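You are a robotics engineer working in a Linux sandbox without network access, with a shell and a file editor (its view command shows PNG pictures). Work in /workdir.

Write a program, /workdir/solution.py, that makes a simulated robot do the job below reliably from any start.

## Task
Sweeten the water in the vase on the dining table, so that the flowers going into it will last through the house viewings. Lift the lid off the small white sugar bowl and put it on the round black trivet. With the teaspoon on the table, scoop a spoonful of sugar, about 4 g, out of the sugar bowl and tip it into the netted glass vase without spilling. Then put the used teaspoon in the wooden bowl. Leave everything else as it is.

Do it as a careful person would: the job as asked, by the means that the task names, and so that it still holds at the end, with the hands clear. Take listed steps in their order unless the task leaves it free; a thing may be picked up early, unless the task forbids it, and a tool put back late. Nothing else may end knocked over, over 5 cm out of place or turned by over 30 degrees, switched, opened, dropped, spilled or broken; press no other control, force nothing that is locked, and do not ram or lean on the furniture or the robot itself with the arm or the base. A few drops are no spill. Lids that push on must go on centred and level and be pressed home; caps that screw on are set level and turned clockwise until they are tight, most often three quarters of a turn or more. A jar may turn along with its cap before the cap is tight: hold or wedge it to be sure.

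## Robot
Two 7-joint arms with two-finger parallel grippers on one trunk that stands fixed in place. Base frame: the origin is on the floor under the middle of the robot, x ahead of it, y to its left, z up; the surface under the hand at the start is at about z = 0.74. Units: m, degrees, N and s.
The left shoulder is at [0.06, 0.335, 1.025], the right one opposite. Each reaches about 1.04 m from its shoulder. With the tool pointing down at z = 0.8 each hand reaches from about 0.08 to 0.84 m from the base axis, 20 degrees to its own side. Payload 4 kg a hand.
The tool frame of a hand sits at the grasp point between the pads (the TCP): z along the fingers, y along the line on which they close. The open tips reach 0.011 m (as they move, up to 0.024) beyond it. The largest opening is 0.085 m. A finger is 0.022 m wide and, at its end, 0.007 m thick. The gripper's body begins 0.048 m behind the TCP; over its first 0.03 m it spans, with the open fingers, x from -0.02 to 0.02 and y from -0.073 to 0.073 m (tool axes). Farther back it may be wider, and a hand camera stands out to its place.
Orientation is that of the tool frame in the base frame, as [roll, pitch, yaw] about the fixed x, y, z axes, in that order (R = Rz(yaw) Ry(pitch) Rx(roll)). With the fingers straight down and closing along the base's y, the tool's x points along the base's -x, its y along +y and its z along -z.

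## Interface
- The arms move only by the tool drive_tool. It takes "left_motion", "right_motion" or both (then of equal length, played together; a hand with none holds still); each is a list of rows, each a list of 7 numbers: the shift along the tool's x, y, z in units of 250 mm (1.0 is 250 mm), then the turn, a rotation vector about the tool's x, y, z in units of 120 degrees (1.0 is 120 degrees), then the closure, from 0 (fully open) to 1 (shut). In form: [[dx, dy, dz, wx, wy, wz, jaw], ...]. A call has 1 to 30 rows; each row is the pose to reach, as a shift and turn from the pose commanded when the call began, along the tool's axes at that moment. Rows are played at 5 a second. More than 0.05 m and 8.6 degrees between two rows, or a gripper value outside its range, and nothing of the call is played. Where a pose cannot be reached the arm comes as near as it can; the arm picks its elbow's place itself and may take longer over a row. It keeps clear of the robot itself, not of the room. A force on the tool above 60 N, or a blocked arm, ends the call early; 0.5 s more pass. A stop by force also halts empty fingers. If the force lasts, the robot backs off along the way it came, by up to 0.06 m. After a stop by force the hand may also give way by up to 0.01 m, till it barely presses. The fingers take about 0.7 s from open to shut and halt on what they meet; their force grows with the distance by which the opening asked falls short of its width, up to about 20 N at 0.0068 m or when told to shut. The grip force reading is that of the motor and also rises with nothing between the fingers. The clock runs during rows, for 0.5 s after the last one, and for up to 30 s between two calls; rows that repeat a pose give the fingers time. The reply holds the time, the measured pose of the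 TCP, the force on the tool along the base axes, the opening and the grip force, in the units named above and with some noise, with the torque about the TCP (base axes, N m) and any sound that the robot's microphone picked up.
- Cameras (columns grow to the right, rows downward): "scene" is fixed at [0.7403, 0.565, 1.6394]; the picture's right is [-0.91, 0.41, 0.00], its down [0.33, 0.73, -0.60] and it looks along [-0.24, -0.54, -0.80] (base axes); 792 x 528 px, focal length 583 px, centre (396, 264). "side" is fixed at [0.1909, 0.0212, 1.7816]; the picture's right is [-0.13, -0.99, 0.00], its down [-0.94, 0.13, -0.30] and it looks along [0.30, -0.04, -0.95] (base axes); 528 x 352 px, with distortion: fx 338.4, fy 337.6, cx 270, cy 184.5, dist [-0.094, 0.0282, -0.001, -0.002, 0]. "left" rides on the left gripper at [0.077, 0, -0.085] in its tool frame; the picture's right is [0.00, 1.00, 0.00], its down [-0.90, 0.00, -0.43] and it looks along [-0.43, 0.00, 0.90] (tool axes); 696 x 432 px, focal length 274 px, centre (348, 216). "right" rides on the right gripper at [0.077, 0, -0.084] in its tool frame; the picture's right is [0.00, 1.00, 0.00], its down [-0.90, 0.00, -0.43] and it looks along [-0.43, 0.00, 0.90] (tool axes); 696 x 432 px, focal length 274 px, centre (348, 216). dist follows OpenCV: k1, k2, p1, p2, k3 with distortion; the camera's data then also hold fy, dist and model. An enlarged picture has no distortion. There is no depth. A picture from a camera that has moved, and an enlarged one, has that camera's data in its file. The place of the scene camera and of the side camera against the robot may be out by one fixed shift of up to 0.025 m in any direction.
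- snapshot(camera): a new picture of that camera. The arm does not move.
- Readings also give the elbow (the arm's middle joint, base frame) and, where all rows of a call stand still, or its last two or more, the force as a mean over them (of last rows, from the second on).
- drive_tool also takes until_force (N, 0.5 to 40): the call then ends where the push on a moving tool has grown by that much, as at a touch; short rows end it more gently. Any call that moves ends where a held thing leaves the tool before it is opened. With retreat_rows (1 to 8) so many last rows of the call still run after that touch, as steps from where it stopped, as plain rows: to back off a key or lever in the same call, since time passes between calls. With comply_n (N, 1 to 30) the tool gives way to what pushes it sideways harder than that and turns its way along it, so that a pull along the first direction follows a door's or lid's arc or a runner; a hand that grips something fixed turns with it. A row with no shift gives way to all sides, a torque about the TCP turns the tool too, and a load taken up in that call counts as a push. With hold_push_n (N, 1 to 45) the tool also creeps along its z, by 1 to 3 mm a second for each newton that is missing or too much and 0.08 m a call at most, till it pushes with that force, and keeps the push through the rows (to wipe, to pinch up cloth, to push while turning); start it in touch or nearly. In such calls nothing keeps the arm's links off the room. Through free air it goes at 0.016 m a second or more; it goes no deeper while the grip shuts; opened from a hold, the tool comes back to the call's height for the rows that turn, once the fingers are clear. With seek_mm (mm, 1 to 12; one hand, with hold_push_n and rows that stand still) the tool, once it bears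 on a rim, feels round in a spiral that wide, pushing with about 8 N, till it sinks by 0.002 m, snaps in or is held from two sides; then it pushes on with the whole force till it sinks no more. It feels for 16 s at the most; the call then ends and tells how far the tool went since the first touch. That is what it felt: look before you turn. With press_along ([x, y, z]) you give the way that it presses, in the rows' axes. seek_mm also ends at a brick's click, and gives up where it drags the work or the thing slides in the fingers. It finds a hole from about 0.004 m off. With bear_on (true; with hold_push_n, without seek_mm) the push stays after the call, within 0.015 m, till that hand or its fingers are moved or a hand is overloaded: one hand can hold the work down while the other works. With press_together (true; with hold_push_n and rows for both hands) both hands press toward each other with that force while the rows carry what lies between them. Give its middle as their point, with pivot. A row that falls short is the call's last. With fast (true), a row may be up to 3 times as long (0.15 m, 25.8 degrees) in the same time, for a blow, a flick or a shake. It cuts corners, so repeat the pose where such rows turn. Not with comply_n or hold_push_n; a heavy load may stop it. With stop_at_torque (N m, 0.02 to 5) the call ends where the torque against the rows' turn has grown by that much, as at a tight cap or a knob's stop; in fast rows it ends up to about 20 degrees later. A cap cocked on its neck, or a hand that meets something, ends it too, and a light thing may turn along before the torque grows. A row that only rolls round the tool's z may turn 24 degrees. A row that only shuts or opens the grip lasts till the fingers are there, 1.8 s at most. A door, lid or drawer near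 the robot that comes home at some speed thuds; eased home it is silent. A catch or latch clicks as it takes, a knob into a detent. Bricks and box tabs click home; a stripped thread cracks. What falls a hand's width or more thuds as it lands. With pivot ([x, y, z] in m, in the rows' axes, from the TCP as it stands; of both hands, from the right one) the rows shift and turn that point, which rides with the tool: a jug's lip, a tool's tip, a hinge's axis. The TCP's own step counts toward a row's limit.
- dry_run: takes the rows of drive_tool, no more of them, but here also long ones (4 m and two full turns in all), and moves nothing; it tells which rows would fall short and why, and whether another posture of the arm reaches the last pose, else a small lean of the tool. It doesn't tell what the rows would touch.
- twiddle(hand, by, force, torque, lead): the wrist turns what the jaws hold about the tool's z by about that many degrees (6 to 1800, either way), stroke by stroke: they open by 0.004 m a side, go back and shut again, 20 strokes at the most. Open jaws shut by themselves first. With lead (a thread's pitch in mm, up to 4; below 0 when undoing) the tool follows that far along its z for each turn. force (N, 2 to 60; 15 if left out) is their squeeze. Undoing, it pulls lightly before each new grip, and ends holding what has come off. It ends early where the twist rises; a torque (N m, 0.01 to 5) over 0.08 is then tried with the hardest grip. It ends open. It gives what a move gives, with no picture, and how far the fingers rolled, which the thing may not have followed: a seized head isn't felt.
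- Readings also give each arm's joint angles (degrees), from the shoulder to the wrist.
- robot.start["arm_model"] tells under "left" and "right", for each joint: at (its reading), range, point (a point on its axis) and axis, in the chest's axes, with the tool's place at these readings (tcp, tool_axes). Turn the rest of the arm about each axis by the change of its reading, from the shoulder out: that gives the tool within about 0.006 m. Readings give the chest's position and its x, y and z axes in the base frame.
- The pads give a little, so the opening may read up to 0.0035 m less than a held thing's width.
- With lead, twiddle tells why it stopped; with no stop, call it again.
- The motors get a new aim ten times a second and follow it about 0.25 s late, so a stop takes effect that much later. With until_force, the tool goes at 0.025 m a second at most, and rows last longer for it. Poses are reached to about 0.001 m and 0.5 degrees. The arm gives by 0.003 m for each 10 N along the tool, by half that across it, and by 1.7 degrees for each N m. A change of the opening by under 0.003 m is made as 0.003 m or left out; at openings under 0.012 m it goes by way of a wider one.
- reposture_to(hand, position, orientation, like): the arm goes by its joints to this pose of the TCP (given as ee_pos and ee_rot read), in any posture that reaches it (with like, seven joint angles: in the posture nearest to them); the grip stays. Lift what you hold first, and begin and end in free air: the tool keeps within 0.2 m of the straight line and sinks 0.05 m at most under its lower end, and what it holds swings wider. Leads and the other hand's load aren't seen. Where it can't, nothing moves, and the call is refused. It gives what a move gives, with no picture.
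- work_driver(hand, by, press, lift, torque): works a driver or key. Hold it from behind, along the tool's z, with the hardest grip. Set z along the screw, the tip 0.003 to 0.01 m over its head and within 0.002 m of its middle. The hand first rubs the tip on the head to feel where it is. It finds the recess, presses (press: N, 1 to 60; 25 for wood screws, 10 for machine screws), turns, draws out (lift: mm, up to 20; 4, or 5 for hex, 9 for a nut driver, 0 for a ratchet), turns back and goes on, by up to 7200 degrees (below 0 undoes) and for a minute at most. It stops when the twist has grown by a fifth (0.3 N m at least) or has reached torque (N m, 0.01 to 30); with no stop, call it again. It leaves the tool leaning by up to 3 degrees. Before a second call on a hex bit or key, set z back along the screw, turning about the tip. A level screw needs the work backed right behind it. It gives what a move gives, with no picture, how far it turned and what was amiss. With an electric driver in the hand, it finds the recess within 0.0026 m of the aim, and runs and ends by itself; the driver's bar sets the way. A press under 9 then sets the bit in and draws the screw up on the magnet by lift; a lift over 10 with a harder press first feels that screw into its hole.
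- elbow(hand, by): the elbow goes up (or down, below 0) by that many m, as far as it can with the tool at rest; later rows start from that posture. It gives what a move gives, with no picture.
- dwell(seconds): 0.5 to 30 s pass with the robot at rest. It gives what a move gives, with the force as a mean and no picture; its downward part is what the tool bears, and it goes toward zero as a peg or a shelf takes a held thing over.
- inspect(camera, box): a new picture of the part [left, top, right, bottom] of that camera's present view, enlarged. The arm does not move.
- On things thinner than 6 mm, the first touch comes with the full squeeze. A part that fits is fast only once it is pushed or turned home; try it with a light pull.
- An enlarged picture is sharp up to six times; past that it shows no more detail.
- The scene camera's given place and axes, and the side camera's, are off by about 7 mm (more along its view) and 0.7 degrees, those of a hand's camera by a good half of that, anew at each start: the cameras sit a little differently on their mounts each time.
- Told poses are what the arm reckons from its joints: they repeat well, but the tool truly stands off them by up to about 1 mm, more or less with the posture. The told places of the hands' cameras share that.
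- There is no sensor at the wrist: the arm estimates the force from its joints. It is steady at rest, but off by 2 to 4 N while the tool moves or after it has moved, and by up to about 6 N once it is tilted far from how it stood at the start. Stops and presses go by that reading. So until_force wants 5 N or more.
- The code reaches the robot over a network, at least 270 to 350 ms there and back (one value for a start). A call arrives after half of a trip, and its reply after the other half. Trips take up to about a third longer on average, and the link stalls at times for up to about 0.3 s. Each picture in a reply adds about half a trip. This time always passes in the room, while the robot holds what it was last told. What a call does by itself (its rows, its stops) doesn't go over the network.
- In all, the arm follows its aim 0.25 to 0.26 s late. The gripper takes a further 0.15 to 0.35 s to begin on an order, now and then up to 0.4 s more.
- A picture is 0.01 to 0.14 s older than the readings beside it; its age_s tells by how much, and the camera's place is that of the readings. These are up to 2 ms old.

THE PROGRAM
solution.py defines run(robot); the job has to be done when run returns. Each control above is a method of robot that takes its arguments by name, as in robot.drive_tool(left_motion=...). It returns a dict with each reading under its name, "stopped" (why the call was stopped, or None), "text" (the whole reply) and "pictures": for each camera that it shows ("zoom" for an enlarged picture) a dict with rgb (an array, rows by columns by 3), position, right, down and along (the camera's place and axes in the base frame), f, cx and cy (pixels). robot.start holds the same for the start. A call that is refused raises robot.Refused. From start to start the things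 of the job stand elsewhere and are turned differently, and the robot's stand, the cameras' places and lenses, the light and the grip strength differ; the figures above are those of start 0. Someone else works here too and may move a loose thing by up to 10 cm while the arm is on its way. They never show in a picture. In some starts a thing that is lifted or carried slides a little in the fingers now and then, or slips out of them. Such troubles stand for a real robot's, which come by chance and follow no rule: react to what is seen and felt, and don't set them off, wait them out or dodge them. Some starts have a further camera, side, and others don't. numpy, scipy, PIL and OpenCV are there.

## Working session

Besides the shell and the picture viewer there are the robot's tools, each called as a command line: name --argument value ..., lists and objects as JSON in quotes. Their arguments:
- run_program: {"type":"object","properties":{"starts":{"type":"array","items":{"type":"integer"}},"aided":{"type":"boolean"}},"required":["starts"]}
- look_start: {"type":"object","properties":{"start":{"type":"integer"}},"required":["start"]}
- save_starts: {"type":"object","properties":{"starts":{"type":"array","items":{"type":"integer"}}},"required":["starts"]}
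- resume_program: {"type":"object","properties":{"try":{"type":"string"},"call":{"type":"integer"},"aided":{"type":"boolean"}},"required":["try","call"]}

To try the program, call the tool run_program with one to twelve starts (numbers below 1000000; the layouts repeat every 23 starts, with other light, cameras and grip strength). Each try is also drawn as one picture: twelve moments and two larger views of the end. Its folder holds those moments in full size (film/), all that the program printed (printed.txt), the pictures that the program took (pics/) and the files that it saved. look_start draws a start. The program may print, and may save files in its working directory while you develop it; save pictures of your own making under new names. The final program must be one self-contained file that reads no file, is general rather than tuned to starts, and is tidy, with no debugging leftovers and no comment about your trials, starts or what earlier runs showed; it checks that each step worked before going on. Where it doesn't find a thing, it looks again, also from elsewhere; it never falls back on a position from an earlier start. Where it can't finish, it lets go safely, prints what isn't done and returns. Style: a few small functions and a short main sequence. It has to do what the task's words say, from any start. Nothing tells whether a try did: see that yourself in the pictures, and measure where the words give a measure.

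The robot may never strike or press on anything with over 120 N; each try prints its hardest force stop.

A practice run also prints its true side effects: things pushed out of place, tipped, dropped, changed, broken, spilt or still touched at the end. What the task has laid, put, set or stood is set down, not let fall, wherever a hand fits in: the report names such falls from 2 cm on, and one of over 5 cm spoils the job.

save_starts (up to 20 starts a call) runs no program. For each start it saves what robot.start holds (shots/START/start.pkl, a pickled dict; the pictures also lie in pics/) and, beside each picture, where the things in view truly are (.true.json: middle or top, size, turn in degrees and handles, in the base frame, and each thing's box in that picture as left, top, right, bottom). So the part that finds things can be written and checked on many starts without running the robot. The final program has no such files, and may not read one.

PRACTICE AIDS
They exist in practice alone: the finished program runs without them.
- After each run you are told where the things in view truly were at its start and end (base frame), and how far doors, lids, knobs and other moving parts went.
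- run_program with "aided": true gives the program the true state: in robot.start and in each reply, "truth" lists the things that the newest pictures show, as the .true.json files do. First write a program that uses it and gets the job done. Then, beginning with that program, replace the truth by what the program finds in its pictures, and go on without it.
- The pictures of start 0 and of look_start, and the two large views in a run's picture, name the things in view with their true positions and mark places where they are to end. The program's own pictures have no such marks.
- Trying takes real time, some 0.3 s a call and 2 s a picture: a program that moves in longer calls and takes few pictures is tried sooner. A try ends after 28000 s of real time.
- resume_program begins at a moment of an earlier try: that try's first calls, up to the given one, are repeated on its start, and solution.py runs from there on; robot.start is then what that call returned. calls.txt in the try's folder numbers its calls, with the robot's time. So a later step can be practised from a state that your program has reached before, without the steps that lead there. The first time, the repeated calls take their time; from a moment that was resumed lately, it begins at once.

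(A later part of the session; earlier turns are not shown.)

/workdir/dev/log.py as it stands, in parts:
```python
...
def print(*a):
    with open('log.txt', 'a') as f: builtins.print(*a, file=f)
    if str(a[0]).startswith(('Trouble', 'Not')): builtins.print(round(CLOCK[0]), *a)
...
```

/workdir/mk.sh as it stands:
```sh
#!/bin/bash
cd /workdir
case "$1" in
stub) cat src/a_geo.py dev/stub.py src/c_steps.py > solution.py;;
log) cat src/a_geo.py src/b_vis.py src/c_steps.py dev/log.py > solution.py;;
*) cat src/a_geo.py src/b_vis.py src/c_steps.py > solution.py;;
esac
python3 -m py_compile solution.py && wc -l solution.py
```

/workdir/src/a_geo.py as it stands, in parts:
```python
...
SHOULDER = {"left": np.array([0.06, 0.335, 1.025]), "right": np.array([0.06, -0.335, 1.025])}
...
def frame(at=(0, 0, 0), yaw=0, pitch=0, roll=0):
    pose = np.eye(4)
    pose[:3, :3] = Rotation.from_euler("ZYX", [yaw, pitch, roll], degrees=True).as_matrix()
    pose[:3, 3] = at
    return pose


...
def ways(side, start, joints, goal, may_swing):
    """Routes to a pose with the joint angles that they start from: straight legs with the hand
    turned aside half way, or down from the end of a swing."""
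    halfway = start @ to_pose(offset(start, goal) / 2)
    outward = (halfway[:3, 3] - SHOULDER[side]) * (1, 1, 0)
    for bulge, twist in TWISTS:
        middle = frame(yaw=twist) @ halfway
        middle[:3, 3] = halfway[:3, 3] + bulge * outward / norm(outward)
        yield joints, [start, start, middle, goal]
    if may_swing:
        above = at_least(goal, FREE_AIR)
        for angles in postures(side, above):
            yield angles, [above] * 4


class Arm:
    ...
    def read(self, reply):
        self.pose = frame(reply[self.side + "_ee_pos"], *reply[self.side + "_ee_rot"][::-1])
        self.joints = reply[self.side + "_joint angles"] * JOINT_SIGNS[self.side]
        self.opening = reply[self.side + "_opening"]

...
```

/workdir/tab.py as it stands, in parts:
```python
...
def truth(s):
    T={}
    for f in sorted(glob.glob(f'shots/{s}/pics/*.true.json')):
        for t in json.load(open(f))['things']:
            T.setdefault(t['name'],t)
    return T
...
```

```bash
cd /workdir && cat src/c_steps.py
```

```text
def spoon_at(place, heading, ahead, up, pitch, roll=0, point=TIP):
    """The spoon's pose with one of its points ahead of and above a place."""
    return place @ frame(yaw=heading) @ frame((ahead, 0, up), 0, pitch, roll) @ inv(point)


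def from_above(place, heading):
    down = frame(place[:3, 3], heading)
    yield [raised(down, .045), down]


def as_it_lies(place, heading):
    return from_above(place, bearing(place[:3, 0]))


def onto_trivet(trivet, heading):
    return from_above(raised(trivet, SIZE["trivet"][1]), heading)


def overturning(place, heading):
    """End over end, till the spoon leans on its tip."""
    keys = [(.07, .06, 0), (.03, .04, 45), (-.02, .03, 90), (-.07, .02, 125), (-.07, .006, 125)]
    yield [spoon_at(place, heading, *key) for key in keys]


def scooping(bowl, heading):
    """Down to the floor, along it and up the far wall; then a tilt back settles the heap over the bowl."""
    keys = [(.055, .11, 25), (.015, .08, 40), (.01, .05, 50), (.002, .025, 60), (.003, .0095, 61), (.012, .0095, 54),
            (.022, .0105, 47), (.03, .017, 39), (.034, .025, 32), (.035, .035, 25), (.034, .045, 18), (.031, .057, 9),
            (.027, .07, 1), (.023, .1, -5), (.023, .11, -15), (.023, .12, -5)]
    yield [spoon_at(bowl, heading, *key) for key in keys]


def returning(bowl, heading):
    yield [spoon_at(bowl, heading, *key) for key in ((.023, .12, -5), (.023, .08, 0), (.005, .05, 55), (.005, .1, 50))]


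def pouring(vase, heading):
    """Over the mouth, a roll to either side, and back."""
    keys = [(-.03, .24, -5, 0), (0, .22, -4, 0), (0, .215, 10, 40), (0, .215, 20, 60), (0, .215, 25, 100), (0, .215, 10, 40)]
    for way in (1, -1):
        yield [spoon_at(vase, heading, ahead, up, pitch, way * roll, HOLLOW) for ahead, up, pitch, roll in keys + keys[:1]]


def laying(bowl, heading):
    yield [spoon_at(bowl, heading, .038, up, 38) for up in (.13, .018)]


SCOOP, POUR, LAY = ("sugar bowl", scooping), ("vase", pouring), ("wooden bowl", laying)


def best_arm(arms, things, grip, *stages):
    """The arm that gets through the stages more easily, between equals the nearer one, and its first option."""
    found = []
    for arm in sorted(arms, key=lambda arm: sum(norm(things[name][:3, 3] - SHOULDER[arm.side]) for name, _ in stages)):
        arm.grip = grip
        found.append((arm, arm.easiest(things, *stages)))
        if found[-1][1].ease > GOOD:
            break
    return max(found, key=lambda one: one[1].ease)


def approach(arm, things, *stages, **how):
    """Hover at the start of the first stage's path until its thing is seen to lie where the path
    expects it. Return the path, trued up."""
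    name = stages[0][0]
    for _ in range(4):
        place = things[name]
        path = arm.travel(things, *stages, **how)
        locate(arm, name, things)
        if steps(place, things[name], .012, 10) < 1:
            return things[name] @ inv(place) @ path
    raise Trouble(f"the {name} keeps moving")


def close_on(arm, name, least, most):
    arm.fingers(1)
    if not least < arm.opening < most:
        raise Trouble(f"the fingers missed the {name}")
    arm.held, arm.origin = name, arm.pose


def release(arm, jaw):
    arm.held = None
    arm.fingers(jaw)
    arm.move(raised(arm.pose, .05), step=.015)


def move_lid(arms, things):
    stages = ("lid", from_above), ("trivet", onto_trivet)
    arm, _ = best_arm(arms, things, KNOB_GRIP, *stages)
    _, down = approach(arm, things, *stages, jaw=.45)
    arm.carry(down, step=.015)
    close_on(arm, "lid", .014, .026)
    arm.carry(raised(down, .03), step=.01)
    _, down = approach(arm, things, stages[1])
    arm.carry(raised(down, .015), step=.015)
    arm.carry(raised(down, -.006), step=.003, until_force=6)
    release(arm, .45)
    things["lid"] = frame(down[:3, 3])
    locate(arm, "lid", things)
    if apart(things["lid"], things["trivet"]) > .04:
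        raise Trouble("the lid is not on the trivet")
    arm.park()


def turn_spoon(arms, things, heading):
    """Turn the spoon, barely lifted, to a heading."""
    def turning(spoon, ahead):
        for flip in (0, 180):
            start, end = ((yaw + flip - ahead + 180) % 360 - 180 for yaw in (bearing(spoon[:3, 0]), heading))
            path = [frame(spoon[:3, 3] + (0, 0, .004), ahead + yaw) for yaw in np.linspace(start, end, 4)]
            yield [raised(path[0], .05), *path]

    arm, _ = best_arm(arms, things, UPRIGHT_GRIP, ("spoon", turning))
    _, *path = approach(arm, things, ("spoon", turning), jaw=.3)
    arm.carry(raised(path[0], .012), jaw=.7, step=.015)
    arm.carry(raised(path[0], -.004), until_force=10)
    close_on(arm, "spoon", .003, .011)
    arm.carry(*path, raised(path[-1], -.004))
    things["spoon"] = frame(things["spoon"][:3, 3], heading)
    release(arm, .7)
    arm.park()


def take_spoon(arms, things, *later):
    """Take the spoon by its handle, with the arm that suits the later stages, and return that arm."""
    arm, option = best_arm(arms, things, HANDLE_GRIP, ("spoon", as_it_lies), *later)
    if option.ease < .5:
        other, turned = best_arm(arms, things, HANDLE_GRIP, ("spoon", from_above), *later)
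        if turned.ease > option.ease + .1:
            turn_spoon(arms, things, bearing(turned.path[0][:3, 0]))
            arm, other.grip = other, HANDLE_GRIP
    _, spoon = approach(arm, things, ("spoon", as_it_lies), *later, jaw=.3)
    upturned = lies_upturned(arm, spoon)
    # Pressing the handle's flat end onto the table lays the spoon level.
    press = spoon @ frame((-.026, 0, .0016))
    arm.carry(raised(press, .04), jaw=1)
    arm.carry(raised(press, .007), step=.015)
    arm.carry(raised(press, -.004), step=.0015, until_force=5)
    arm.carry(raised(press, .008))
    arm.carry(raised(spoon, .012), jaw=.72)
    arm.carry(spoon, step=.005)
    close_on(arm, "spoon", .006, .011)
    arm.carry(raised(spoon, .03), step=.01)
    if upturned:
        arm.carry(*arm.travel(things, ("spoon", overturning)), step=.015)
        release(arm, .6)
        raise Trouble("the spoon lay upside down and had to be turned over")
    examine_spoon(arm)
    return arm


def scoop(arm, things):
    path = approach(arm, things, SCOOP, POUR, LAY)
    examine_spoon(arm)
    if norm(offset(HANDLE_GRIP, arm.grip)[:3]) > .02:
        raise Trouble("the spoon has slid too far to reach the sugar")
    arm.carry(path[1], step=.015, turn=6)
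    arm.held = "spoonful"
    arm.carry(*path[2:-3], step=.007, turn=4.5)
    arm.carry(*path[-3:], step=.012, turn=4)
    if examine_spoon(arm) < .85:
        raise Trouble("the spoon came up short")
    arm.carry(path[-1], turn=4)


def pour(arm, things):
    path = approach(arm, things, POUR, LAY, step=.02, turn=4)
    if examine_spoon(arm) < .7:
        raise Trouble("the sugar was lost on the way")
    for _ in range(3):
        arm.carry(*path[1:-2], path[-3], step=.012, turn=6)
        arm.carry(*path[-2:], step=.02)
        if examine_spoon(arm) < .6:
            arm.held = "spoon"
            return
    raise Trouble("the sugar stays on the spoon")


def sweeten(arms, things):
    arm = take_spoon(arms, things, SCOOP, POUR, LAY)
    scoop(arm, things)
    pour(arm, things)


def put_away(arms, things):
    arm = next((arm for arm in arms if arm.held), None) or take_spoon(arms, things, LAY)
    _, down = approach(arm, things, LAY)
    examine_spoon(arm)
    arm.carry(down, step=.015)
    release(arm, .75)
    arm.move(raised(arm.pose, .06), jaw=.3)
    fit, _ = refine([look(arm)], "spoon", down, (20, 20, 15, 0, 15, 30))
    if fit < .55:
        raise Trouble("the spoon is not seen in the wooden bowl")
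    arm.park()


def let_go(arm, things):
    """Return any sugar to its bowl, set down what the hand holds where it came from, and get clear."""
    if arm.held == "spoonful":
        arm.move(raised(arm.pose, .05), step=.01)
        arm.carry(*approach(arm, things, ("sugar bowl", returning), step=.02, turn=4), step=.012, turn=6)
        arm.held = "spoon"
    if arm.held:
        arm.grip = inv(things[arm.held]) @ arm.origin
        arm.carry(arm.travel(things, (arm.held, from_above))[1], step=.005, until_force=8)
    if arm.jaw > .45:
        release(arm, .45)
    arm.park()


def succeeds(robot, *actions):
    try:
        for action, *arguments in actions:
            action(*arguments)
        return True
    except (Trouble, robot.Refused) as trouble:
        print("Trouble:", trouble)
        return False


def run(robot):
    arms, things = [Arm(robot, side) for side in SHOULDER], {}
    jobs = [(move_lid, "put the lid on the trivet"), (sweeten, "tip a spoonful of sugar into the vase"),
             (put_away, "lay the spoon in the wooden bowl")]
    for _ in range(8):
        cleared = all([succeeds(robot, (let_go, arm, things)) for arm in arms])
        if cleared and succeeds(robot, (survey, arms, things)):
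            while jobs and succeeds(robot, (jobs[0][0], arms, things)):
                del jobs[0]
        if not jobs:
            return
    for arm in arms:
        succeeds(robot, (let_go, arm, things))
    print("Not done:", "; ".join(what for _, what in jobs))
```

```bash
cd /workdir && cat dev/sim.py && cat dev/log.py && cat dev/inject.py && cat dev/vt.py dev/ds.py dev/st.py && ls runs | tail -40
```

```text
"""kinematic stand-in: python3 dev/sim.py [-v] [-j jitter] [-i inject] layouts..."""
import sys,pickle,os,time,warnings; warnings.filterwarnings('ignore'); sys.path.insert(0,'/workdir'); os.chdir('/workdir')
os.environ['OMP_NUM_THREADS']=os.environ['OPENBLAS_NUM_THREADS']='1'
from tab import truth
SRC=os.environ.get('SRC','src')
exec(open(SRC+'/a_geo.py').read()+open(SRC+'/c_steps.py').read())
Rot=Rotation; unit=lambda a:np.array(a)/norm(a)
exec(open('dev/kin.py').read())
np.set_printoptions(linewidth=170,suppress=True,precision=2)
NAMES = {"lid": "sugar bowl lid", "sugar bowl": "sugar bowl", "trivet": "trivet", "vase": "netted glass vase", "wooden bowl": "wooden bowl", "spoon": "teaspoon"}
LAM=float(os.environ.get('LAM',1e-4)); WT=float(os.environ.get('WT',.3))
def ik(k,P,q,n=12):
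    q=q.copy()
    for i in range(n):
        p1,R1,Q,A=k.fk(q); e=np.r_[P[:3,3]-p1,WT*Rot.from_matrix(P[:3,:3]@R1.T).as_rotvec()]
        if norm(e)<5e-4: break
        J=np.vstack([np.cross(A,p1-Q).T,WT*A.T]); d=J.T@np.linalg.solve(J@J.T+LAM*np.eye(6),e)
        lock=(q+d<k.lim[:,0])|(q+d>k.lim[:,1])
        if lock.any(): J=J*~lock; d=J.T@np.linalg.solve(J@J.T+LAM*np.eye(6),e)+d*lock
        q=np.clip(q+d*min(1,.2/np.abs(d).max()),k.lim[:,0],k.lim[:,1])
    return q,norm(e)
_easiest=Arm.easiest
def _e2(self,things,*st,**k):
    t0=time.process_time(); r=_easiest(self,things,*st,**k); name=st[0][0]
    if not k: self.robot.worst['cpu']=round(self.robot.worst.get('cpu',0)+time.process_time()-t0,1)
    if sys._getframe(1).f_code.co_name=='travel':
        self.robot.worst['ease']=min(self.robot.worst.get('ease',(9,)),(round(float(r.ease),2),name))
        if self.robot.v: sys.stdout.write(f"   ease {name} {r.ease:.2f} at {things[name][:2,3]} hd {bearing(r.path[0][:3,0]):.0f} ahead {self.ahead(things[name]):.0f} swing {r.joints is not self.joints} z {r.route[:,2,3]} hds {[round(bearing(p[:3,0])) for p in r.route[1:4]]} cpu {time.process_time()-t0:.1f}\n")
    return r
Arm.easiest=_e2
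class Fake:
    class Refused(Exception): pass
    def __init__(s,n,verbose):
        s.start=pickle.load(open(f'shots/{n}/start.pkl','rb')); s.k={sd:Kin(s.start,sd) for sd in SHOULDER}; s.q={sd:s.k[sd].at.copy() for sd in SHOULDER}
        s.jaw={sd:0 for sd in SHOULDER}; s.v=verbose; s.worst={}; s.swings=0
    def pose(s,sd,q=None):
        p,R,_,_=s.k[sd].fk(s.q[sd] if q is None else q); P=np.eye(4); P[:3,:3]=R; P[:3,3]=p; return P
    def where(s):
        fr=sys._getframe(1); ch=[]
        while fr and fr.f_code.co_name!='run': ch.append(fr.f_code.co_name); fr=fr.f_back
        return [c for c in ch if c not in ('where','play','reply','track','drive_tool','reposture_to','move','carry','succeeds')]
    def track(s,sd):
        k,q=s.k[sd],s.q[sd]; m=np.degrees(np.minimum(q-k.lim[:,0],k.lim[:,1]-q)); ez=k.fk(q)[2][3,2]
        ch=s.where()
        if 'swing' in ch or not any(c in ch for c in('move_lid','sweeten','put_away','approach','travel')): return
        if m.min()<s.worst.get('m',(999,))[0]: s.worst['m']=(round(m.min()),int(m.argmin())+1,'<'.join(ch[:3]))
        if ez<s.worst.get('e',(9,))[0]: s.worst['e']=(round(float(ez),2),'<'.join(ch[:3]))
    def reply(s,sd):
        P=s.pose(sd); ch=s.where()
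        if s.v and not {'fingers','look_around'}&set(ch): print(sd[0],np.round(np.degrees(s.q[sd])*JOINT_SIGNS[sd]).astype(int),np.round(postures(sd,P)[0]).astype(int),'<'.join(ch))
        return {sd+'_ee_pos':P[:3,3],sd+'_ee_rot':Rot.from_matrix(P[:3,:3]).as_euler('xyz',degrees=True),sd+'_opening':.02 if 'move_lid' in ch else .008,'stopped':None,sd+'_joint angles':np.degrees(s.q[sd]),sd+'_elbow':s.k[sd].fk(s.q[sd])[2][3]}
    def play(s,kw,real):
        sd='left' if 'left_motion' in kw else 'right'; P=s.pose(sd); q=s.q[sd]; worst=0
        for pose in between([P]+[P@to_pose(np.array(r[:6])*np.repeat([.25,120],3)) for r in kw[sd+'_motion']],.03,5):
            q,e=ik(s.k[sd],pose,q); worst=max(worst,e)
            if real: s.q[sd]=q; s.track(sd)
        return sd,worst
    def drive_tool(s,**kw):
        sd,e=s.play(kw,True); e*='swing' not in s.where(); s.worst['err']=max(s.worst.get('err',0),round(e*1000)); return s.reply(sd)
    def dry_run(s,**kw):
        sd,e=s.play(kw,False); return {'text':'every row is in reach' if e<.003 else sd+' hand would fall short'}
    def reposture_to(s,hand,position,orientation,like):
        k=s.k[hand]; P=frame(position,*orientation[::-1]); like=np.radians(like); s.swings+=1
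        a=np.radians(postures(hand,P)[0]); b=a.copy(); b[5]*=-1; b[[4,6]]=(b[[4,6]]+2*np.pi)%(2*np.pi)-np.pi
        c=[ik(k,P,np.clip(x,k.lim[:,0],k.lim[:,1]),40) for x in (a*JOINT_SIGNS[hand],b*JOINT_SIGNS[hand],like)]; c=[q for q,e in c if e<2e-3]
        if not c: raise s.Refused('no posture')
        s.q[hand]=min(c,key=lambda q:norm(q-like)); s.track(hand); return s.reply(hand)
def simulate(n,verbose=False,jit=0,inject=(),seed=0):
    T=truth(n); rng=np.random.default_rng([n,seed]); G=globals(); inject=list(inject)
    W={k:frame([*T[v]['centre'][:2],TABLE+.058*(k=='lid')],T[v]['yaw']*(k=='spoon')) for k,v in NAMES.items()}
    if jit:
        for _ in range(999):
            V={k:frame(np.r_[rng.uniform(-jit,jit,2)*(1,.999),0])@p@frame(yaw=rng.uniform(-180,180)*(k=='spoon')) for k,p in W.items() if k!='lid'}
            if all(apart(V[a],V[b])>SIZE.get(a,(.07,))[0]+SIZE.get(b,(.07,))[0]+.04 for a in V for b in V if a<b): break
        W={**V,'lid':raised(V['sugar bowl'],.058)}
    def survey(arms,things):
        for k in W: things.setdefault(k,W[k])
    def locate(arm,name,things):
        if name in inject and arm.held: inject.remove(name); raise Trouble('inj')
        arm.robot.loaded=name=='sugar bowl'; arm.robot.looks=0
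    def examine_spoon(arm):
        arm.robot.looks+=1; arm.grip=frame((rng.uniform(-.003,.003),0,0),0,rng.uniform(-4,2))@HANDLE_GRIP if jit else HANDLE_GRIP
        if arm.robot.loaded and arm.robot.looks==2 and 'short' in inject: inject.remove('short'); return .5
        return 1 if arm.robot.loaded or arm.robot.looks==1 else 0
    tr=[]
    G.update(survey=survey,locate=locate,examine_spoon=examine_spoon,lies_upturned=lambda *a:'up' in inject and not inject.remove('up'),refine=lambda *a:(1,None),look=lambda a:None,print=lambda *a:(tr.append(' '.join(map(str,a))) if str(a[0]).startswith(('Trouble','Not')) else __builtins__.print(*a) if hasattr(__builtins__,'print') else __builtins__['print'](*a)))
    r=Fake(n,verbose); run(r); return r.worst,[t for t in tr if 'inj' not in t and 'came up' not in t and 'upside' not in t],r.swings
def job(a): return a,simulate(*a)
if __name__=='__main__':
    import argparse,multiprocessing as mp
    ap=argparse.ArgumentParser(); ap.add_argument('-v',action='store_true'); ap.add_argument('-j',type=float,default=0); ap.add_argument('-i',default=''); ap.add_argument('-n',type=int,default=1); ap.add_argument('-s',type=int,default=0); ap.add_argument('-a',action='store_true'); ap.add_argument('L',type=int,nargs='*'); A=ap.parse_args()
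    jobs=[(n,A.v,A.j,A.i.split(',') if A.i else (),sd) for sd in range(A.s,A.s+A.n) for n in A.L or range(23)]; M=[];bad=0
    with mp.Pool(1 if A.v else 2) as p:
        for a,(w,tr,sw) in p.imap(job,jobs):
            M.append((w['m'][0],w['e'][0],w['ease'][0],sw)); bad+=bool(tr)
            if A.a or A.v or tr or w['m'][0]<8 or w['e'][0]<1.05 or w['err']>4: sys.stdout.write(f'{a[0]}/{a[4]} {w} {tr[:2]} {len(tr)} {tr[-1][:8] if tr else ""}\n'); sys.stdout.flush()
    M=np.array(M); sys.stdout.write(f'n {len(M)} troubled {bad} margin pct {np.percentile(M[:,0],[0,10,50])} elbow {np.percentile(M[:,1],[0,10,50])} ease {np.percentile(M[:,2],[0,10,50])} parks {M[:,3].mean():.2f}\n')


# ---- dev logging
import pickle, sys
import builtins
def print(*a):
    with open('log.txt', 'a') as f: builtins.print(*a, file=f)
    if str(a[0]).startswith(('Trouble', 'Not')): builtins.print(round(CLOCK[0]), *a)
np.set_printoptions(precision=1, suppress=True, linewidth=170)
NAMES = {"lid": "sugar bowl lid", "sugar bowl": "sugar bowl", "trivet": "trivet", "vase": "netted glass vase", "wooden bowl": "wooden bowl", "spoon": "teaspoon"}
LIM, WORST = {}, [(999,), (9,)]
TRUTH, COUNT, ARMS, CLOCK = {}, [0], {}, [0]
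def _true(name):
    t = TRUTH.get(NAMES[name])
    if t: return frame([*t["centre"][:2], TABLE], t["yaw"]) if name == "spoon" else frame([*t["centre"][:2], t["foot_top_z"][0]])
class _Spy:
    def __init__(self, robot): self._r = robot
    def __getattr__(self, k):
        f = getattr(self._r, k)
        if k in ("start", "Refused"): return f
        def call(**kw):
            r = f(**kw); CLOCK[0] = r.get("time", CLOCK[0])
            for t in r.get("truth", []): TRUTH[t["name"]] = t
            for sd in ("left", "right"):
                if sd + "_elbow" in r:
                    j = np.array(r[sd + "_joint angles"]); m = np.min([j - LIM[sd][:, 0], LIM[sd][:, 1] - j], 0); ez = r[sd + "_elbow"][2]
                    if m.min() < WORST[0][0] and CLOCK[0] > 60 and sys._getframe(2).f_code.co_name not in ('swing', 'park', 'look_around'): WORST[0] = (round(m.min()), sd, int(m.argmin()) + 1, round(CLOCK[0]))
                    if ez < WORST[1][0]: WORST[1] = (ez, sd, round(CLOCK[0]))
            if k in ("drive_tool", "reposture_to"):
                sd = kw.get("hand") or ("left" if "left_motion" in kw else "right"); P = frame(r[sd + "_ee_pos"], *r[sd + "_ee_rot"][::-1]); fr = sys._getframe(1); ch = []
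                while fr and fr.f_code.co_name != "run": ch.append(fr.f_code.co_name); fr = fr.f_back
                with open("joints.txt", "a") as fj: builtins.print(f"{CLOCK[0]:4.0f}", sd[0], np.round(np.array(r[sd + "_joint angles"]) * JOINT_SIGNS[sd]).astype(int), np.round(postures(sd, P)[0]).astype(int), "<".join(c for c in ch if c not in ("g", "move", "succeeds", "carry")), file=fj)
            if r.get("stopped") and "until_force" not in kw: print("   stopped:", r["stopped"])
            if k in ("snapshot", "inspect"):
                fr = sys._getframe(1)
                while fr.f_code.co_name == "look": fr = fr.f_back
                tag = {"look_around": "survey", "examine_spoon": "grip" if k == "inspect" else "held", "put_away": "laid"}.get(fr.f_code.co_name) or fr.f_locals.get("name", fr.f_code.co_name).replace(" ", "")
                a = ARMS[kw["camera"]]; p = dict(list(r["pictures"].values())[0]); p["rgb"] = cv2.imencode(".png", p["rgb"])[1]
                pickle.dump(dict(tag=tag, side=a.side, pic=p, pose=a.pose, grip=a.grip, held=a.held, opening=a.opening, truth=dict(TRUTH), corr=a.correction), open(f"v{COUNT[0]:03d}_{tag}.pkl", "wb")); COUNT[0] += 1
            return r
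        return call
def _wrap(name, after):
    f = globals()[name]
    def g(*a, **k):
        r = f(*a, **k); after(r, *a); return r
    globals()[name] = g
_S = {}
_wrap("search", lambda r, v, n, near, reach: (_S.update(fit=r[0]), reach > .5 and print(f"  seek {n} z{near[2,3]:.3f} {r[0]:.2f}", np.round(r[1][:2, 3], 3).tolist(), round(bearing(r[1][:3, 0])), "err", _true(n) is not None and round(apart(r[1], _true(n)) * 1000)), reach < .5 and r[0] < LEAST_FIT[n][1] and print("  unseen", n, round(r[0], 2))))
_wrap("refine", lambda r, v, n, p, sl, *a: (_S.update(ref=r[0]), sys._getframe(3).f_code.co_name == "put_away" and print(f"  laid fit {r[0]:.2f}", offset(p, r[1]) * np.repeat([1000, 1], 3))))
_wrap("calibrate", lambda r, v: print("  calib", offset(np.eye(4), r) * np.repeat([1000, 10], 3)))
def _loc(r, arm, n, things):
    e = offset(_true(n), things[n]) * np.repeat([1000, 1], 3) if _true(n) is not None else np.zeros(6)
    print(f"{CLOCK[0]:4.0f} {arm.side} {n} {_S['fit']:.2f}/{_S['ref']:.2f}", np.round(things[n][:2, 3], 3).tolist(), "hd", round(bearing(arm.pose[:3, 0])), "ease", round(_S.get('ease', 9), 2), "err", e[[0, 1, 5]])
_wrap("locate", _loc)
def _exam(r, arm):
    G = frame((-.025, 0, .005), 0, -11); S = arm.pose @ inv(arm.grip); o = offset(S @ G, arm.pose @ inv(HANDLE_GRIP) @ G) * np.repeat([1000, 1], 3); t = TRUTH.get("teaspoon"); e = ""
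    if t: e = (S[:3, :3].T @ (placed(S, np.array([0, 0, .007])) - t["centre"]) * 1000, round(np.degrees(np.arccos(S[2, 2])) - t["tilt"], 1))
    print(f"{CLOCK[0]:4.0f}   held {_S['ref']:.2f} slid {o[0]:.1f} dip {-o[4]:.1f} fill {r:.2f} open {arm.opening*1000:.1f}", *e)
_wrap("examine_spoon", _exam)
_wrap("refine", lambda r, v, n, *a: sys._getframe(2).f_code.co_name == "<genexpr>" and print(f"  side? {n} {r[0]:.2f}", TRUTH.get("teaspoon", {}).get("tilt")))
_wrap("turn_spoon", lambda r, a, t, h: print("  turned to", round(h)))
_easiest = Arm.easiest
def _e2(self, *a, **k):
    r = _easiest(self, *a, **k); _S["ease"] = r[0]; return r
Arm.easiest = _e2
_init = Arm.__init__
def _init2(self, robot, side): _init(self, robot, side); ARMS[side] = self
Arm.__init__ = _init2
_run = run
def run(robot):
    for sd in ("left", "right"): LIM[sd] = np.array([(-175,175),(-126,126),(-175,175),(2,145),(-175,175),(-117,117),(-175,175)])
    _run(_Spy(robot)); print("end", CLOCK[0], WORST)

_todo = ["trivet", "short", "vase", "wooden bowl"]
_locate = locate
def locate(arm, name, things):
    if name in _todo and arm.held:
        _todo.remove(name); raise Trouble("INJECTED " + name)
    return _locate(arm, name, things)
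_examine = examine_spoon
def examine_spoon(arm):
    r = _examine(arm)
    if r > .85 and "short" in _todo:
        _todo.remove("short"); return .5
    return r
import sys,time,warnings; warnings.filterwarnings('ignore'); sys.path.insert(0,'/workdir/dev')
from ds import *
exec(open('/workdir/src/a_geo.py').read()+open('/workdir/src/b_vis.py').read())
np.set_printoptions(precision=2,suppress=True,linewidth=170)
import os
def runs(pat='022_*'): return [os.path.basename(d) for d in sorted(glob.glob('/workdir/runs/'+pat)) if glob.glob(d+'/v000*')]
def calib(run,redo=False):
    f=f'/workdir/runs/{run}/calib.pkl'
    if os.path.exists(f) and not redo: return pickle.load(open(f,'rb'))
    D=[load(x) for x in files(run,'survey')]; C={}
    for side in ('left','right'): C[side]=calibrate([View(d['pic'],np.eye(4)) for d in D if d['side']==side][:3])
    pickle.dump(C,open(f,'wb')); return C
def views(run,tag):
    C=None if os.path.exists(f'/workdir/runs/{run}/log.txt') else calib(run); out=[]
    for f in files(run,tag):
        d=load(f); v=View(d['pic'],C[d['side']] if C else corr(run)[d['side']]); v.d=d; out.append(v)
    return out
NAMES = {"lid": "sugar bowl lid", "sugar bowl": "sugar bowl", "trivet": "trivet", "vase": "netted glass vase", "wooden bowl": "wooden bowl", "spoon": "teaspoon"}
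def true(d,name):
    t=d['truth'][NAMES[name]]
    return frame([*t['centre'][:2],.74],t['yaw']) if name=='spoon' else frame([*t['centre'][:2],t['foot_top_z'][0]])
def draw(v,strokes,pose,box=None,k=4,col=(0,255,0),img=None):
    if img is None: img=cv2.resize((v.image[...,::-1]*255).astype(np.uint8),None,fx=k,fy=k,interpolation=cv2.INTER_CUBIC)
    P=(v.pixels(strokes[...,:3]@pose[:3,:3].T+pose[:3,3])+.5)*k-.5
    for a,b in P: cv2.circle(img,tuple(np.round((a+b)/2*16).astype(int)),16,col,-1,cv2.LINE_AA,4)
    return img,P.reshape(-1,2)
def crop(img,P,m=30,size=500):
    lo=np.maximum(P.min(0)-m,0).astype(int); hi=(P.max(0)+m).astype(int); c=img[lo[1]:hi[1],lo[0]:hi[0]]
    s=size/max(c.shape[:2]); c=cv2.resize(c,None,fx=s,fy=s,interpolation=cv2.INTER_AREA); o=np.zeros((size,size,3),np.uint8); o[:c.shape[0],:c.shape[1]]=c; return o

import functools
@functools.cache
def corr(run):
    C={}
    for f in files(run):
        d=pickle.load(open(f,'rb')); C[d['side']]=d['corr']
    return C
import glob,pickle,cv2,numpy as np,sys
sys.path.insert(0,'/workdir/dev'); from mont import mont
def load(f):
    d=pickle.load(open(f,'rb')); d['pic']['rgb']=cv2.imdecode(d['pic']['rgb'],1); d['file']=f; return d
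def files(run,tag='*'): return sorted(glob.glob(f'/workdir/runs/{run}/v*_{tag}.pkl'))
if __name__=='__main__':
    fs=sum([files(sys.argv[3],t) for t in sys.argv[4:]],[]); print([f.split('/')[-1] for f in fs])
    mont([load(f)['pic']['rgb'][...,::-1] for f in fs],'/workdir/m.png',int(sys.argv[1]),float(sys.argv[2]))
import glob,re,sys,numpy as np,collections
D=collections.defaultdict(list)
for f in sorted(sum([glob.glob(f'/workdir/runs/{p}/log.txt') for p in sys.argv[1:]],[])):
    last=''
    for l in open(f):
        if m:=re.match(r'  seek (.*) z([\d.]+) ([\d.]+) .* err (\w+)',l):
            D['seek '+m[1]+(' wrong' if m[4]!='False' and int(m[4])>12 else '')].append(float(m[3]))
        elif m:=re.match(r' *\d+ (?:left|right) (.*) ([\d.]+)/([\d.]+) .* ease (\S+) err \[(.*)\]',l):
            e=np.array(m[5].split(),float); D['see '+m[1]].append(float(m[2])); D['err '+m[1]].append(np.hypot(*e[:2])); D['ease'].append(float(m[4])); last=m[1]
        elif m:=re.match(r' *\d+   held ([\d.]+) slid (\S+) dip (\S+) fill (\S+) open (\S+)(?: \[(.*)\] (\S+))?',l):
            full=float(m[4])>.75; D['held fit'+' full'*full].append(float(m[1])); D['fill'+' full'*full].append(float(m[4])); D['slid@'+last].append(float(m[2])); D['dip@'+last].append(float(m[3]))
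            if m[6]: D['held err'].append(np.linalg.norm(np.array(m[6].split(),float)))
        elif m:=re.match(r'  laid fit (\S+)',l): D['laid'].append(float(m[1]))
for k in sorted(D): v=np.sort(D[k]); print(k.ljust(20),len(v),*(f'{x:.2f}' for x in (v[0],v[min(1,len(v)-1)],np.median(v),v[max(-len(v),-2)],v[-1])))
020_start21
021_start21
021_start4
021_start6
022_start0
022_start13
022_start15
022_start19
022_start2
022_start20
022_start6
022_start9
023_start1
023_start3
024_start10
024_start11
024_start12
024_start13
024_start14
024_start16
024_start17
024_start18
024_start22
024_start5
024_start7
024_start8
025_start12
025_start21
026_start12
027_start20
027_start4
027_start6
028_start20
029_start20
029_start4
029_start6
030_start14
030_start20
030_start4
030_start6
```

```bash
cd /workdir && python3 - <<'E'
import re
s=open('src/a_geo.py').read()
s=s.replace('''import os
TWISTS, GOOD = eval(os.environ.get('TW', '((0,0),(.1,0),(0,60),(0,-60),(0,180),(.1,60),(.1,-60))')), float(os.environ.get('GOOD', .7))
''','''EASY = .7  # an ease that needs no bettering
''')
s=s.replace('''    outward = (halfway[:3, 3] - SHOULDER[side]) * (1, 1, 0)
    for bulge, twist in TWISTS:
        middle = frame(yaw=twist) @ halfway
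        middle[:3, 3] = halfway[:3, 3] + bulge * outward / norm(outward)
''','''    for twist in (0, 60, -60, 180):
        middle = frame(yaw=twist) @ halfway
        middle[:3, 3] = halfway[:3, 3]
''')
s=s.replace('GOOD','EASY')
open('src/a_geo.py','w').write(s)
s=open('src/c_steps.py').read().replace('GOOD','EASY'); open('src/c_steps.py','w').write(s)
E
time python3 dev/sim.py -v 13 | head -70; python3 -c "
from tab import truth
for n in (13,5):
    T=truth(n); print({k:[round(x,2) for x in v['centre'][:2]]+[round(v['yaw'])] for k,v in T.items()})"
```

```text
13/0 {'cpu': 15.1, 'ease': (0.11, 'spoon'), 'm': (7, 4, 'travel<approach<scoop'), 'e': (1.04, 'scoop<sweeten'), 'err': 0} [] 0 
l [ 22 -17   1  90 -11  79  23] [ 22 -17   0  90 -11  79  22] swing<park<let_go
r [-22 -17  -1  90  11  79 -23] [-22 -17   0  90  11  79 -22] swing<park<let_go
   ease lid 1.00 at [ 0.63 -0.25] hd 8 ahead 8 swing False z [1.25 1.25 1.07 0.95 0.89] hds [0, 4, 8] cpu 0.3
r [  2  29   7 109 -16  12  14] [  8  29   0 109   0  12   0] travel<approach<move_lid
r [  5  34   3 112 -17   4  15] [  8  34   0 112   0   4   0] move_lid
r [  3  31   6 110 -16   9  15] [  8  31   0 110   0   9   0] move_lid
   ease trivet 1.00 at [0.62 0.02] hd 32 ahead 32 swing False z [0.87 0.9  0.9  0.9  0.85] hds [8, 20, 32] cpu 0.1
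r [ 26  42   9  94 -20  15  17] [32 41  0 94  0 15  0] travel<approach<move_lid
r [ 28  45   7  95 -21  11  18] [32 44  0 95  0 11  0] move_lid
r [ 29  47   5  96 -21   8  19] [32 47  0 95  0  8  0] move_lid
r [ 26  42   9  94 -21  15  17] [32 41  0 94  0 15  0] release<move_lid
r [ 20  28  20  70 -13  54   8] [32 26  0 70  0 54  0] swing<park<move_lid
r [-22 -17  -1  90  11  79 -23] [-22 -17   0  90  11  79 -22] swing<park<move_lid
   ease spoon 0.11 at [ 0.41 -0.52] hd 16 ahead -28 swing True z [1.1  1.1  1.1  1.1  0.81] hds [16, 16, 16] cpu 0.8
r [ -79    5    0  123 -117  -76   55] [ -79    4    0  123   63   76 -125] swing<travel<approach<take_spoon<sweeten
r [-80  54   1 136 -89 -59 -12] [-79  54   0 137 -88 -60 -13] travel<approach<take_spoon<sweeten
r [-84  55  -1 135 -94 -60 -12] [-84  55   0 136 -94 -59 -13] take_spoon<sweeten
r [-84  61  -1 134 -92 -59 -17] [-84  61   0 135 -91 -58 -19] take_spoon<sweeten
r [-84  63  -1 133 -91 -59 -19] [-84  63   0 134 -90 -58 -20] take_spoon<sweeten
r [-84  61  -1 134 -92 -59 -17] [-84  61   0 135 -91 -58 -18] take_spoon<sweeten
r [-80  61   1 135 -87 -59 -18] [-79  61   0 136 -86 -60 -19] take_spoon<sweeten
r [-80  63   1 134 -86 -59 -19] [-79  63   0 135 -85 -60 -21] take_spoon<sweeten
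r [-80  57   1 136 -88 -58 -15] [-79  57   0 137 -87 -60 -16] take_spoon<sweeten
   ease sugar bowl 0.11 at [ 0.63 -0.25] hd 48 ahead 8 swing False z [0.79 0.91 0.91 0.91 0.91] hds [16, 34, 48] cpu 0.6
r [ -16   31    7  105 -131  -36   82] [ -11   30    0  105   54   38 -101] travel<approach<scoop<sweeten
r [  -1   30   -7   98 -151  -44  105] [ -5  30   0  98  24  42 -70] scoop<sweeten
r [ -66   72   59  117 -125   -5   36] [-28  50   0 119 -83 -57  12] scoop<sweeten
r [ -71   73   62  118 -125   -9   36] [-31  49   0 120 -85 -63  12] scoop<sweeten
r [ -71   73   62  118 -125   -9   36] [-31  49   0 120 -85 -63  12] scoop<sweeten
   ease vase 0.64 at [ 1.03 -0.29] hd 2 ahead 2 swing False z [0.86 1.   1.   1.   0.99] hds [48, 25, 2] cpu 0.4
r [ -29   76   82   76 -133   46   70] [  2  49   0  77   0 -11   0] travel<approach<pour<sweeten
r [   0   71   50   52 -128   64  -11] [ 17  63   0  53 -93  43  -1] pour<sweeten
r [ -29   76   82   76 -133   46   70] [  2  49   0  77   0 -11   0] pour<sweeten
   ease wooden bowl 0.63 at [ 0.34 -0.28] hd 111 ahead 11 swing False z [0.99 1.01 1.01 1.01 0.95] hds [2, 67, 111] cpu 0.1
r [-62  71 112 112 -46  89 -53] [ -16   15    0  113   19   66 -136] travel<approach<put_away
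r [-62  82 101 120 -60  81 -51] [ -16   28    0  122   25   46 -146] put_away
r [-62  77 106 117 -54  84 -52] [ -16   21    0  119   22   55 -141] release<put_away
r [-62  71 112 112 -46  89 -53] [ -16   15    0  114   19   66 -137] put_away
r [-61  59 122  93 -33 103 -55] [ -16    6    0   94   18   93 -128] swing<park<put_away
r [-22 -17  -1  90  11  79 -23] [-22 -17   0  90  11  79 -22] swing<park<put_away
n 1 troubled 0 margin pct [7. 7. 7.] elbow [1.04 1.04 1.04] ease [0.11 0.11 0.11] parks 5.00
real	0m16.622s
user	0m15.722s
sys	0m0.338s
Traceback (most recent call last):
  File "<string>", line 4, in <module>
    T=truth(n); print({k:[round(x,2) for x in v['centre'][:2]]+[round(v['yaw'])] for k,v in T.items()})
                                                                      ~^^^^^^^
KeyError: 'yaw'
```

```bash
cd /workdir && ./mk.sh log
```

```text
804 solution.py
```

run_program --starts '[13,5,4,6,20,14]' --aided true

```text
start 13: the program ran to its end; ended at 260 s after 85 calls; force stops 0; side effects: none; picture: runs/031_start13/film.png
truly, at the start (base frame, m): sugar bowl lid middle [0.63, -0.25, 0.816], turned -90.0 degrees; trivet middle [0.62, 0.02, 0.749], turned -90.0 degrees; teaspoon middle [0.413, -0.523, 0.747], turned 16.0 degrees; sugar bowl middle [0.63, -0.25, 0.772], turned -90.0 degrees; netted glass vase middle [1.033, -0.294, 0.839], turned 113.0 degrees; wooden bowl middle [0.345, -0.282, 0.798], turned 97.0 degrees; salt shaker middle [0.45, 0.2, 0.784], turned -90.0 degrees; checked place mat middle [0.361, -0.166, 0.741], its own corners [[0.212, 0.061, 0.742], [0.214, -0.381, 0.742], [0.506, -0.388, 0.742], [0.505, 0.054, 0.742]], 100% lying open
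truly, at the end (base frame, m): sugar bowl lid middle [0.62, 0.019, 0.776], turned -66.0 degrees; trivet middle [0.62, 0.02, 0.749], turned -90.0 degrees; teaspoon middle [0.342, -0.267, 0.79], turned -86.0 degrees; sugar bowl middle [0.63, -0.25, 0.772], turned -90.0 degrees; netted glass vase middle [1.033, -0.294, 0.839], turned 112.0 degrees; wooden bowl middle [0.345, -0.282, 0.798], turned 97.0 degrees

start 5: the program ran to its end; ended at 247 s after 85 calls; force stops 0; side effects: none; picture: runs/031_start5/film.png
truly, at the start (base frame, m): sugar bowl lid middle [0.68, -0.1, 0.816], turned -90.0 degrees; trivet middle [0.67, 0.17, 0.749], turned -90.0 degrees; teaspoon middle [0.456, -0.466, 0.747], turned 60.0 degrees; sugar bowl middle [0.68, -0.1, 0.772], turned -90.0 degrees; netted glass vase middle [0.923, -0.112, 0.839], turned 59.0 degrees; wooden bowl middle [0.444, -0.213, 0.798], turned 136.0 degrees; checked place mat middle [0.411, -0.016, 0.741], its own corners [[0.263, 0.211, 0.742], [0.264, -0.231, 0.742], [0.556, -0.238, 0.742], [0.555, 0.204, 0.742]], 100% lying open; salt shaker middle [0.5, 0.35, 0.784], turned -90.0 degrees
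truly, at the end (base frame, m): sugar bowl lid middle [0.67, 0.169, 0.776], turned -70.0 degrees; trivet middle [0.67, 0.17, 0.749], turned -90.0 degrees; teaspoon middle [0.431, -0.193, 0.798], turned -62.0 degrees; sugar bowl middle [0.68, -0.1, 0.772], turned -90.0 degrees; netted glass vase middle [0.923, -0.112, 0.839], turned 59.0 degrees; wooden bowl middle [0.444, -0.213, 0.798], turned 136.0 degrees

start 4: the program ran to its end; ended at 246 s after 87 calls; force stops 0; side effects: none; picture: runs/031_start4/film.png
truly, at the start (base frame, m): sugar bowl lid middle [0.63, -0.25, 0.816], turned -90.0 degrees; trivet middle [0.62, 0.02, 0.749], turned -90.0 degrees; teaspoon middle [0.658, -0.596, 0.747], turned 122.0 degrees; sugar bowl middle [0.63, -0.25, 0.772], turned -90.0 degrees; netted glass vase middle [1.034, -0.275, 0.839], turned 45.0 degrees; wooden bowl middle [0.336, -0.16, 0.798], turned -113.0 degrees; checked place mat middle [0.361, -0.166, 0.741], its own corners [[0.212, 0.061, 0.742], [0.214, -0.381, 0.742], [0.506, -0.388, 0.742], [0.505, 0.054, 0.742]], 100% lying open
truly, at the end (base frame, m): sugar bowl lid middle [0.619, 0.02, 0.776], turned -70.0 degrees; trivet middle [0.62, 0.02, 0.749], turned -90.0 degrees; teaspoon middle [0.352, -0.177, 0.797], turned 132.0 degrees; sugar bowl middle [0.63, -0.25, 0.772], turned -90.0 degrees; netted glass vase middle [1.034, -0.275, 0.839], turned 45.0 degrees; wooden bowl middle [0.336, -0.16, 0.798], turned -113.0 degrees

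start 6: the program ran to its end; ended at 247 s after 86 calls; force stops 0; side effects: none; picture: runs/031_start6/film.png
truly, at the start (base frame, m): sugar bowl lid middle [0.73, 0.05, 0.816], turned -90.0 degrees; trivet middle [0.72, 0.32, 0.749], turned -90.0 degrees; teaspoon middle [0.472, -0.302, 0.747], turned -64.0 degrees; sugar bowl middle [0.73, 0.05, 0.772], turned -90.0 degrees; netted glass vase middle [0.896, 0.054, 0.839], turned -44.0 degrees; wooden bowl middle [0.441, -0.064, 0.798], turned -47.0 degrees; checked place mat middle [0.461, 0.134, 0.741], its own corners [[0.312, 0.361, 0.742], [0.314, -0.081, 0.742], [0.606, -0.088, 0.742], [0.605, 0.354, 0.742]], 100% lying open
truly, at the end (base frame, m): sugar bowl lid middle [0.72, 0.32, 0.776], turned -68.0 degrees; trivet middle [0.72, 0.32, 0.749], turned -90.0 degrees; teaspoon middle [0.431, -0.052, 0.79], turned -46.0 degrees; sugar bowl middle [0.73, 0.05, 0.772], turned -90.0 degrees; netted glass vase middle [0.896, 0.054, 0.839], turned -44.0 degrees; wooden bowl middle [0.441, -0.064, 0.798], turned -47.0 degrees

start 20: the program ran to its end; ended at 231 s after 76 calls; force stops 0; side effects: none; picture: runs/031_start20/film.png
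truly, at the start (base frame, m): sugar bowl lid middle [0.63, 0.45, 0.816], turned -90.0 degrees; trivet middle [0.62, 0.72, 0.749], turned -90.0 degrees; teaspoon middle [0.629, 0.104, 0.747], turned 32.0 degrees; sugar bowl middle [0.63, 0.45, 0.772], turned -90.0 degrees; netted glass vase middle [1.023, 0.444, 0.839], turned 125.0 degrees; wooden bowl middle [0.397, 0.32, 0.799], turned -133.0 degrees; checked place mat middle [0.362, 0.534, 0.741], its own corners [[0.213, 0.761, 0.742], [0.214, 0.319, 0.742], [0.506, 0.312, 0.742], [0.505, 0.754, 0.742]], 100% lying open
truly, at the end (base frame, m): sugar bowl lid middle [0.62, 0.719, 0.776], turned -69.0 degrees; trivet middle [0.62, 0.72, 0.749], turned -90.0 degrees; teaspoon middle [0.403, 0.335, 0.79], turned -106.0 degrees; sugar bowl middle [0.63, 0.45, 0.772], turned -90.0 degrees; netted glass vase middle [1.023, 0.444, 0.839], turned 125.0 degrees; wooden bowl middle [0.397, 0.32, 0.799], turned -133.0 degrees

start 14: the program ran to its end; ended at 220 s after 75 calls; force stops 0; side effects: none; picture: runs/031_start14/film.png
truly, at the start (base frame, m): sugar bowl lid middle [0.63, -0.05, 0.816], turned -90.0 degrees; trivet middle [0.62, 0.22, 0.749], turned -90.0 degrees; teaspoon middle [0.435, -0.373, 0.747], turned -35.0 degrees; sugar bowl middle [0.63, -0.05, 0.772], turned -90.0 degrees; netted glass vase middle [0.954, -0.045, 0.839], turned 0.0 degrees; wooden bowl middle [0.288, -0.01, 0.798], turned -112.0 degrees; checked place mat middle [0.361, 0.034, 0.741], its own corners [[0.213, 0.261, 0.742], [0.214, -0.181, 0.742], [0.506, -0.188, 0.742], [0.505, 0.254, 0.742]], 100% lying open; salt shaker middle [0.45, 0.4, 0.784], turned -90.0 degrees
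truly, at the end (base frame, m): sugar bowl lid middle [0.621, 0.221, 0.776], turned -67.0 degrees; trivet middle [0.62, 0.22, 0.749], turned -90.0 degrees; teaspoon middle [0.3, 0.001, 0.789], turned -138.0 degrees; sugar bowl middle [0.63, -0.05, 0.772], turned -90.0 degrees; netted glass vase middle [0.954, -0.045, 0.839], turned 0.0 degrees; wooden bowl middle [0.288, -0.01, 0.798], turned -112.0 degrees
```

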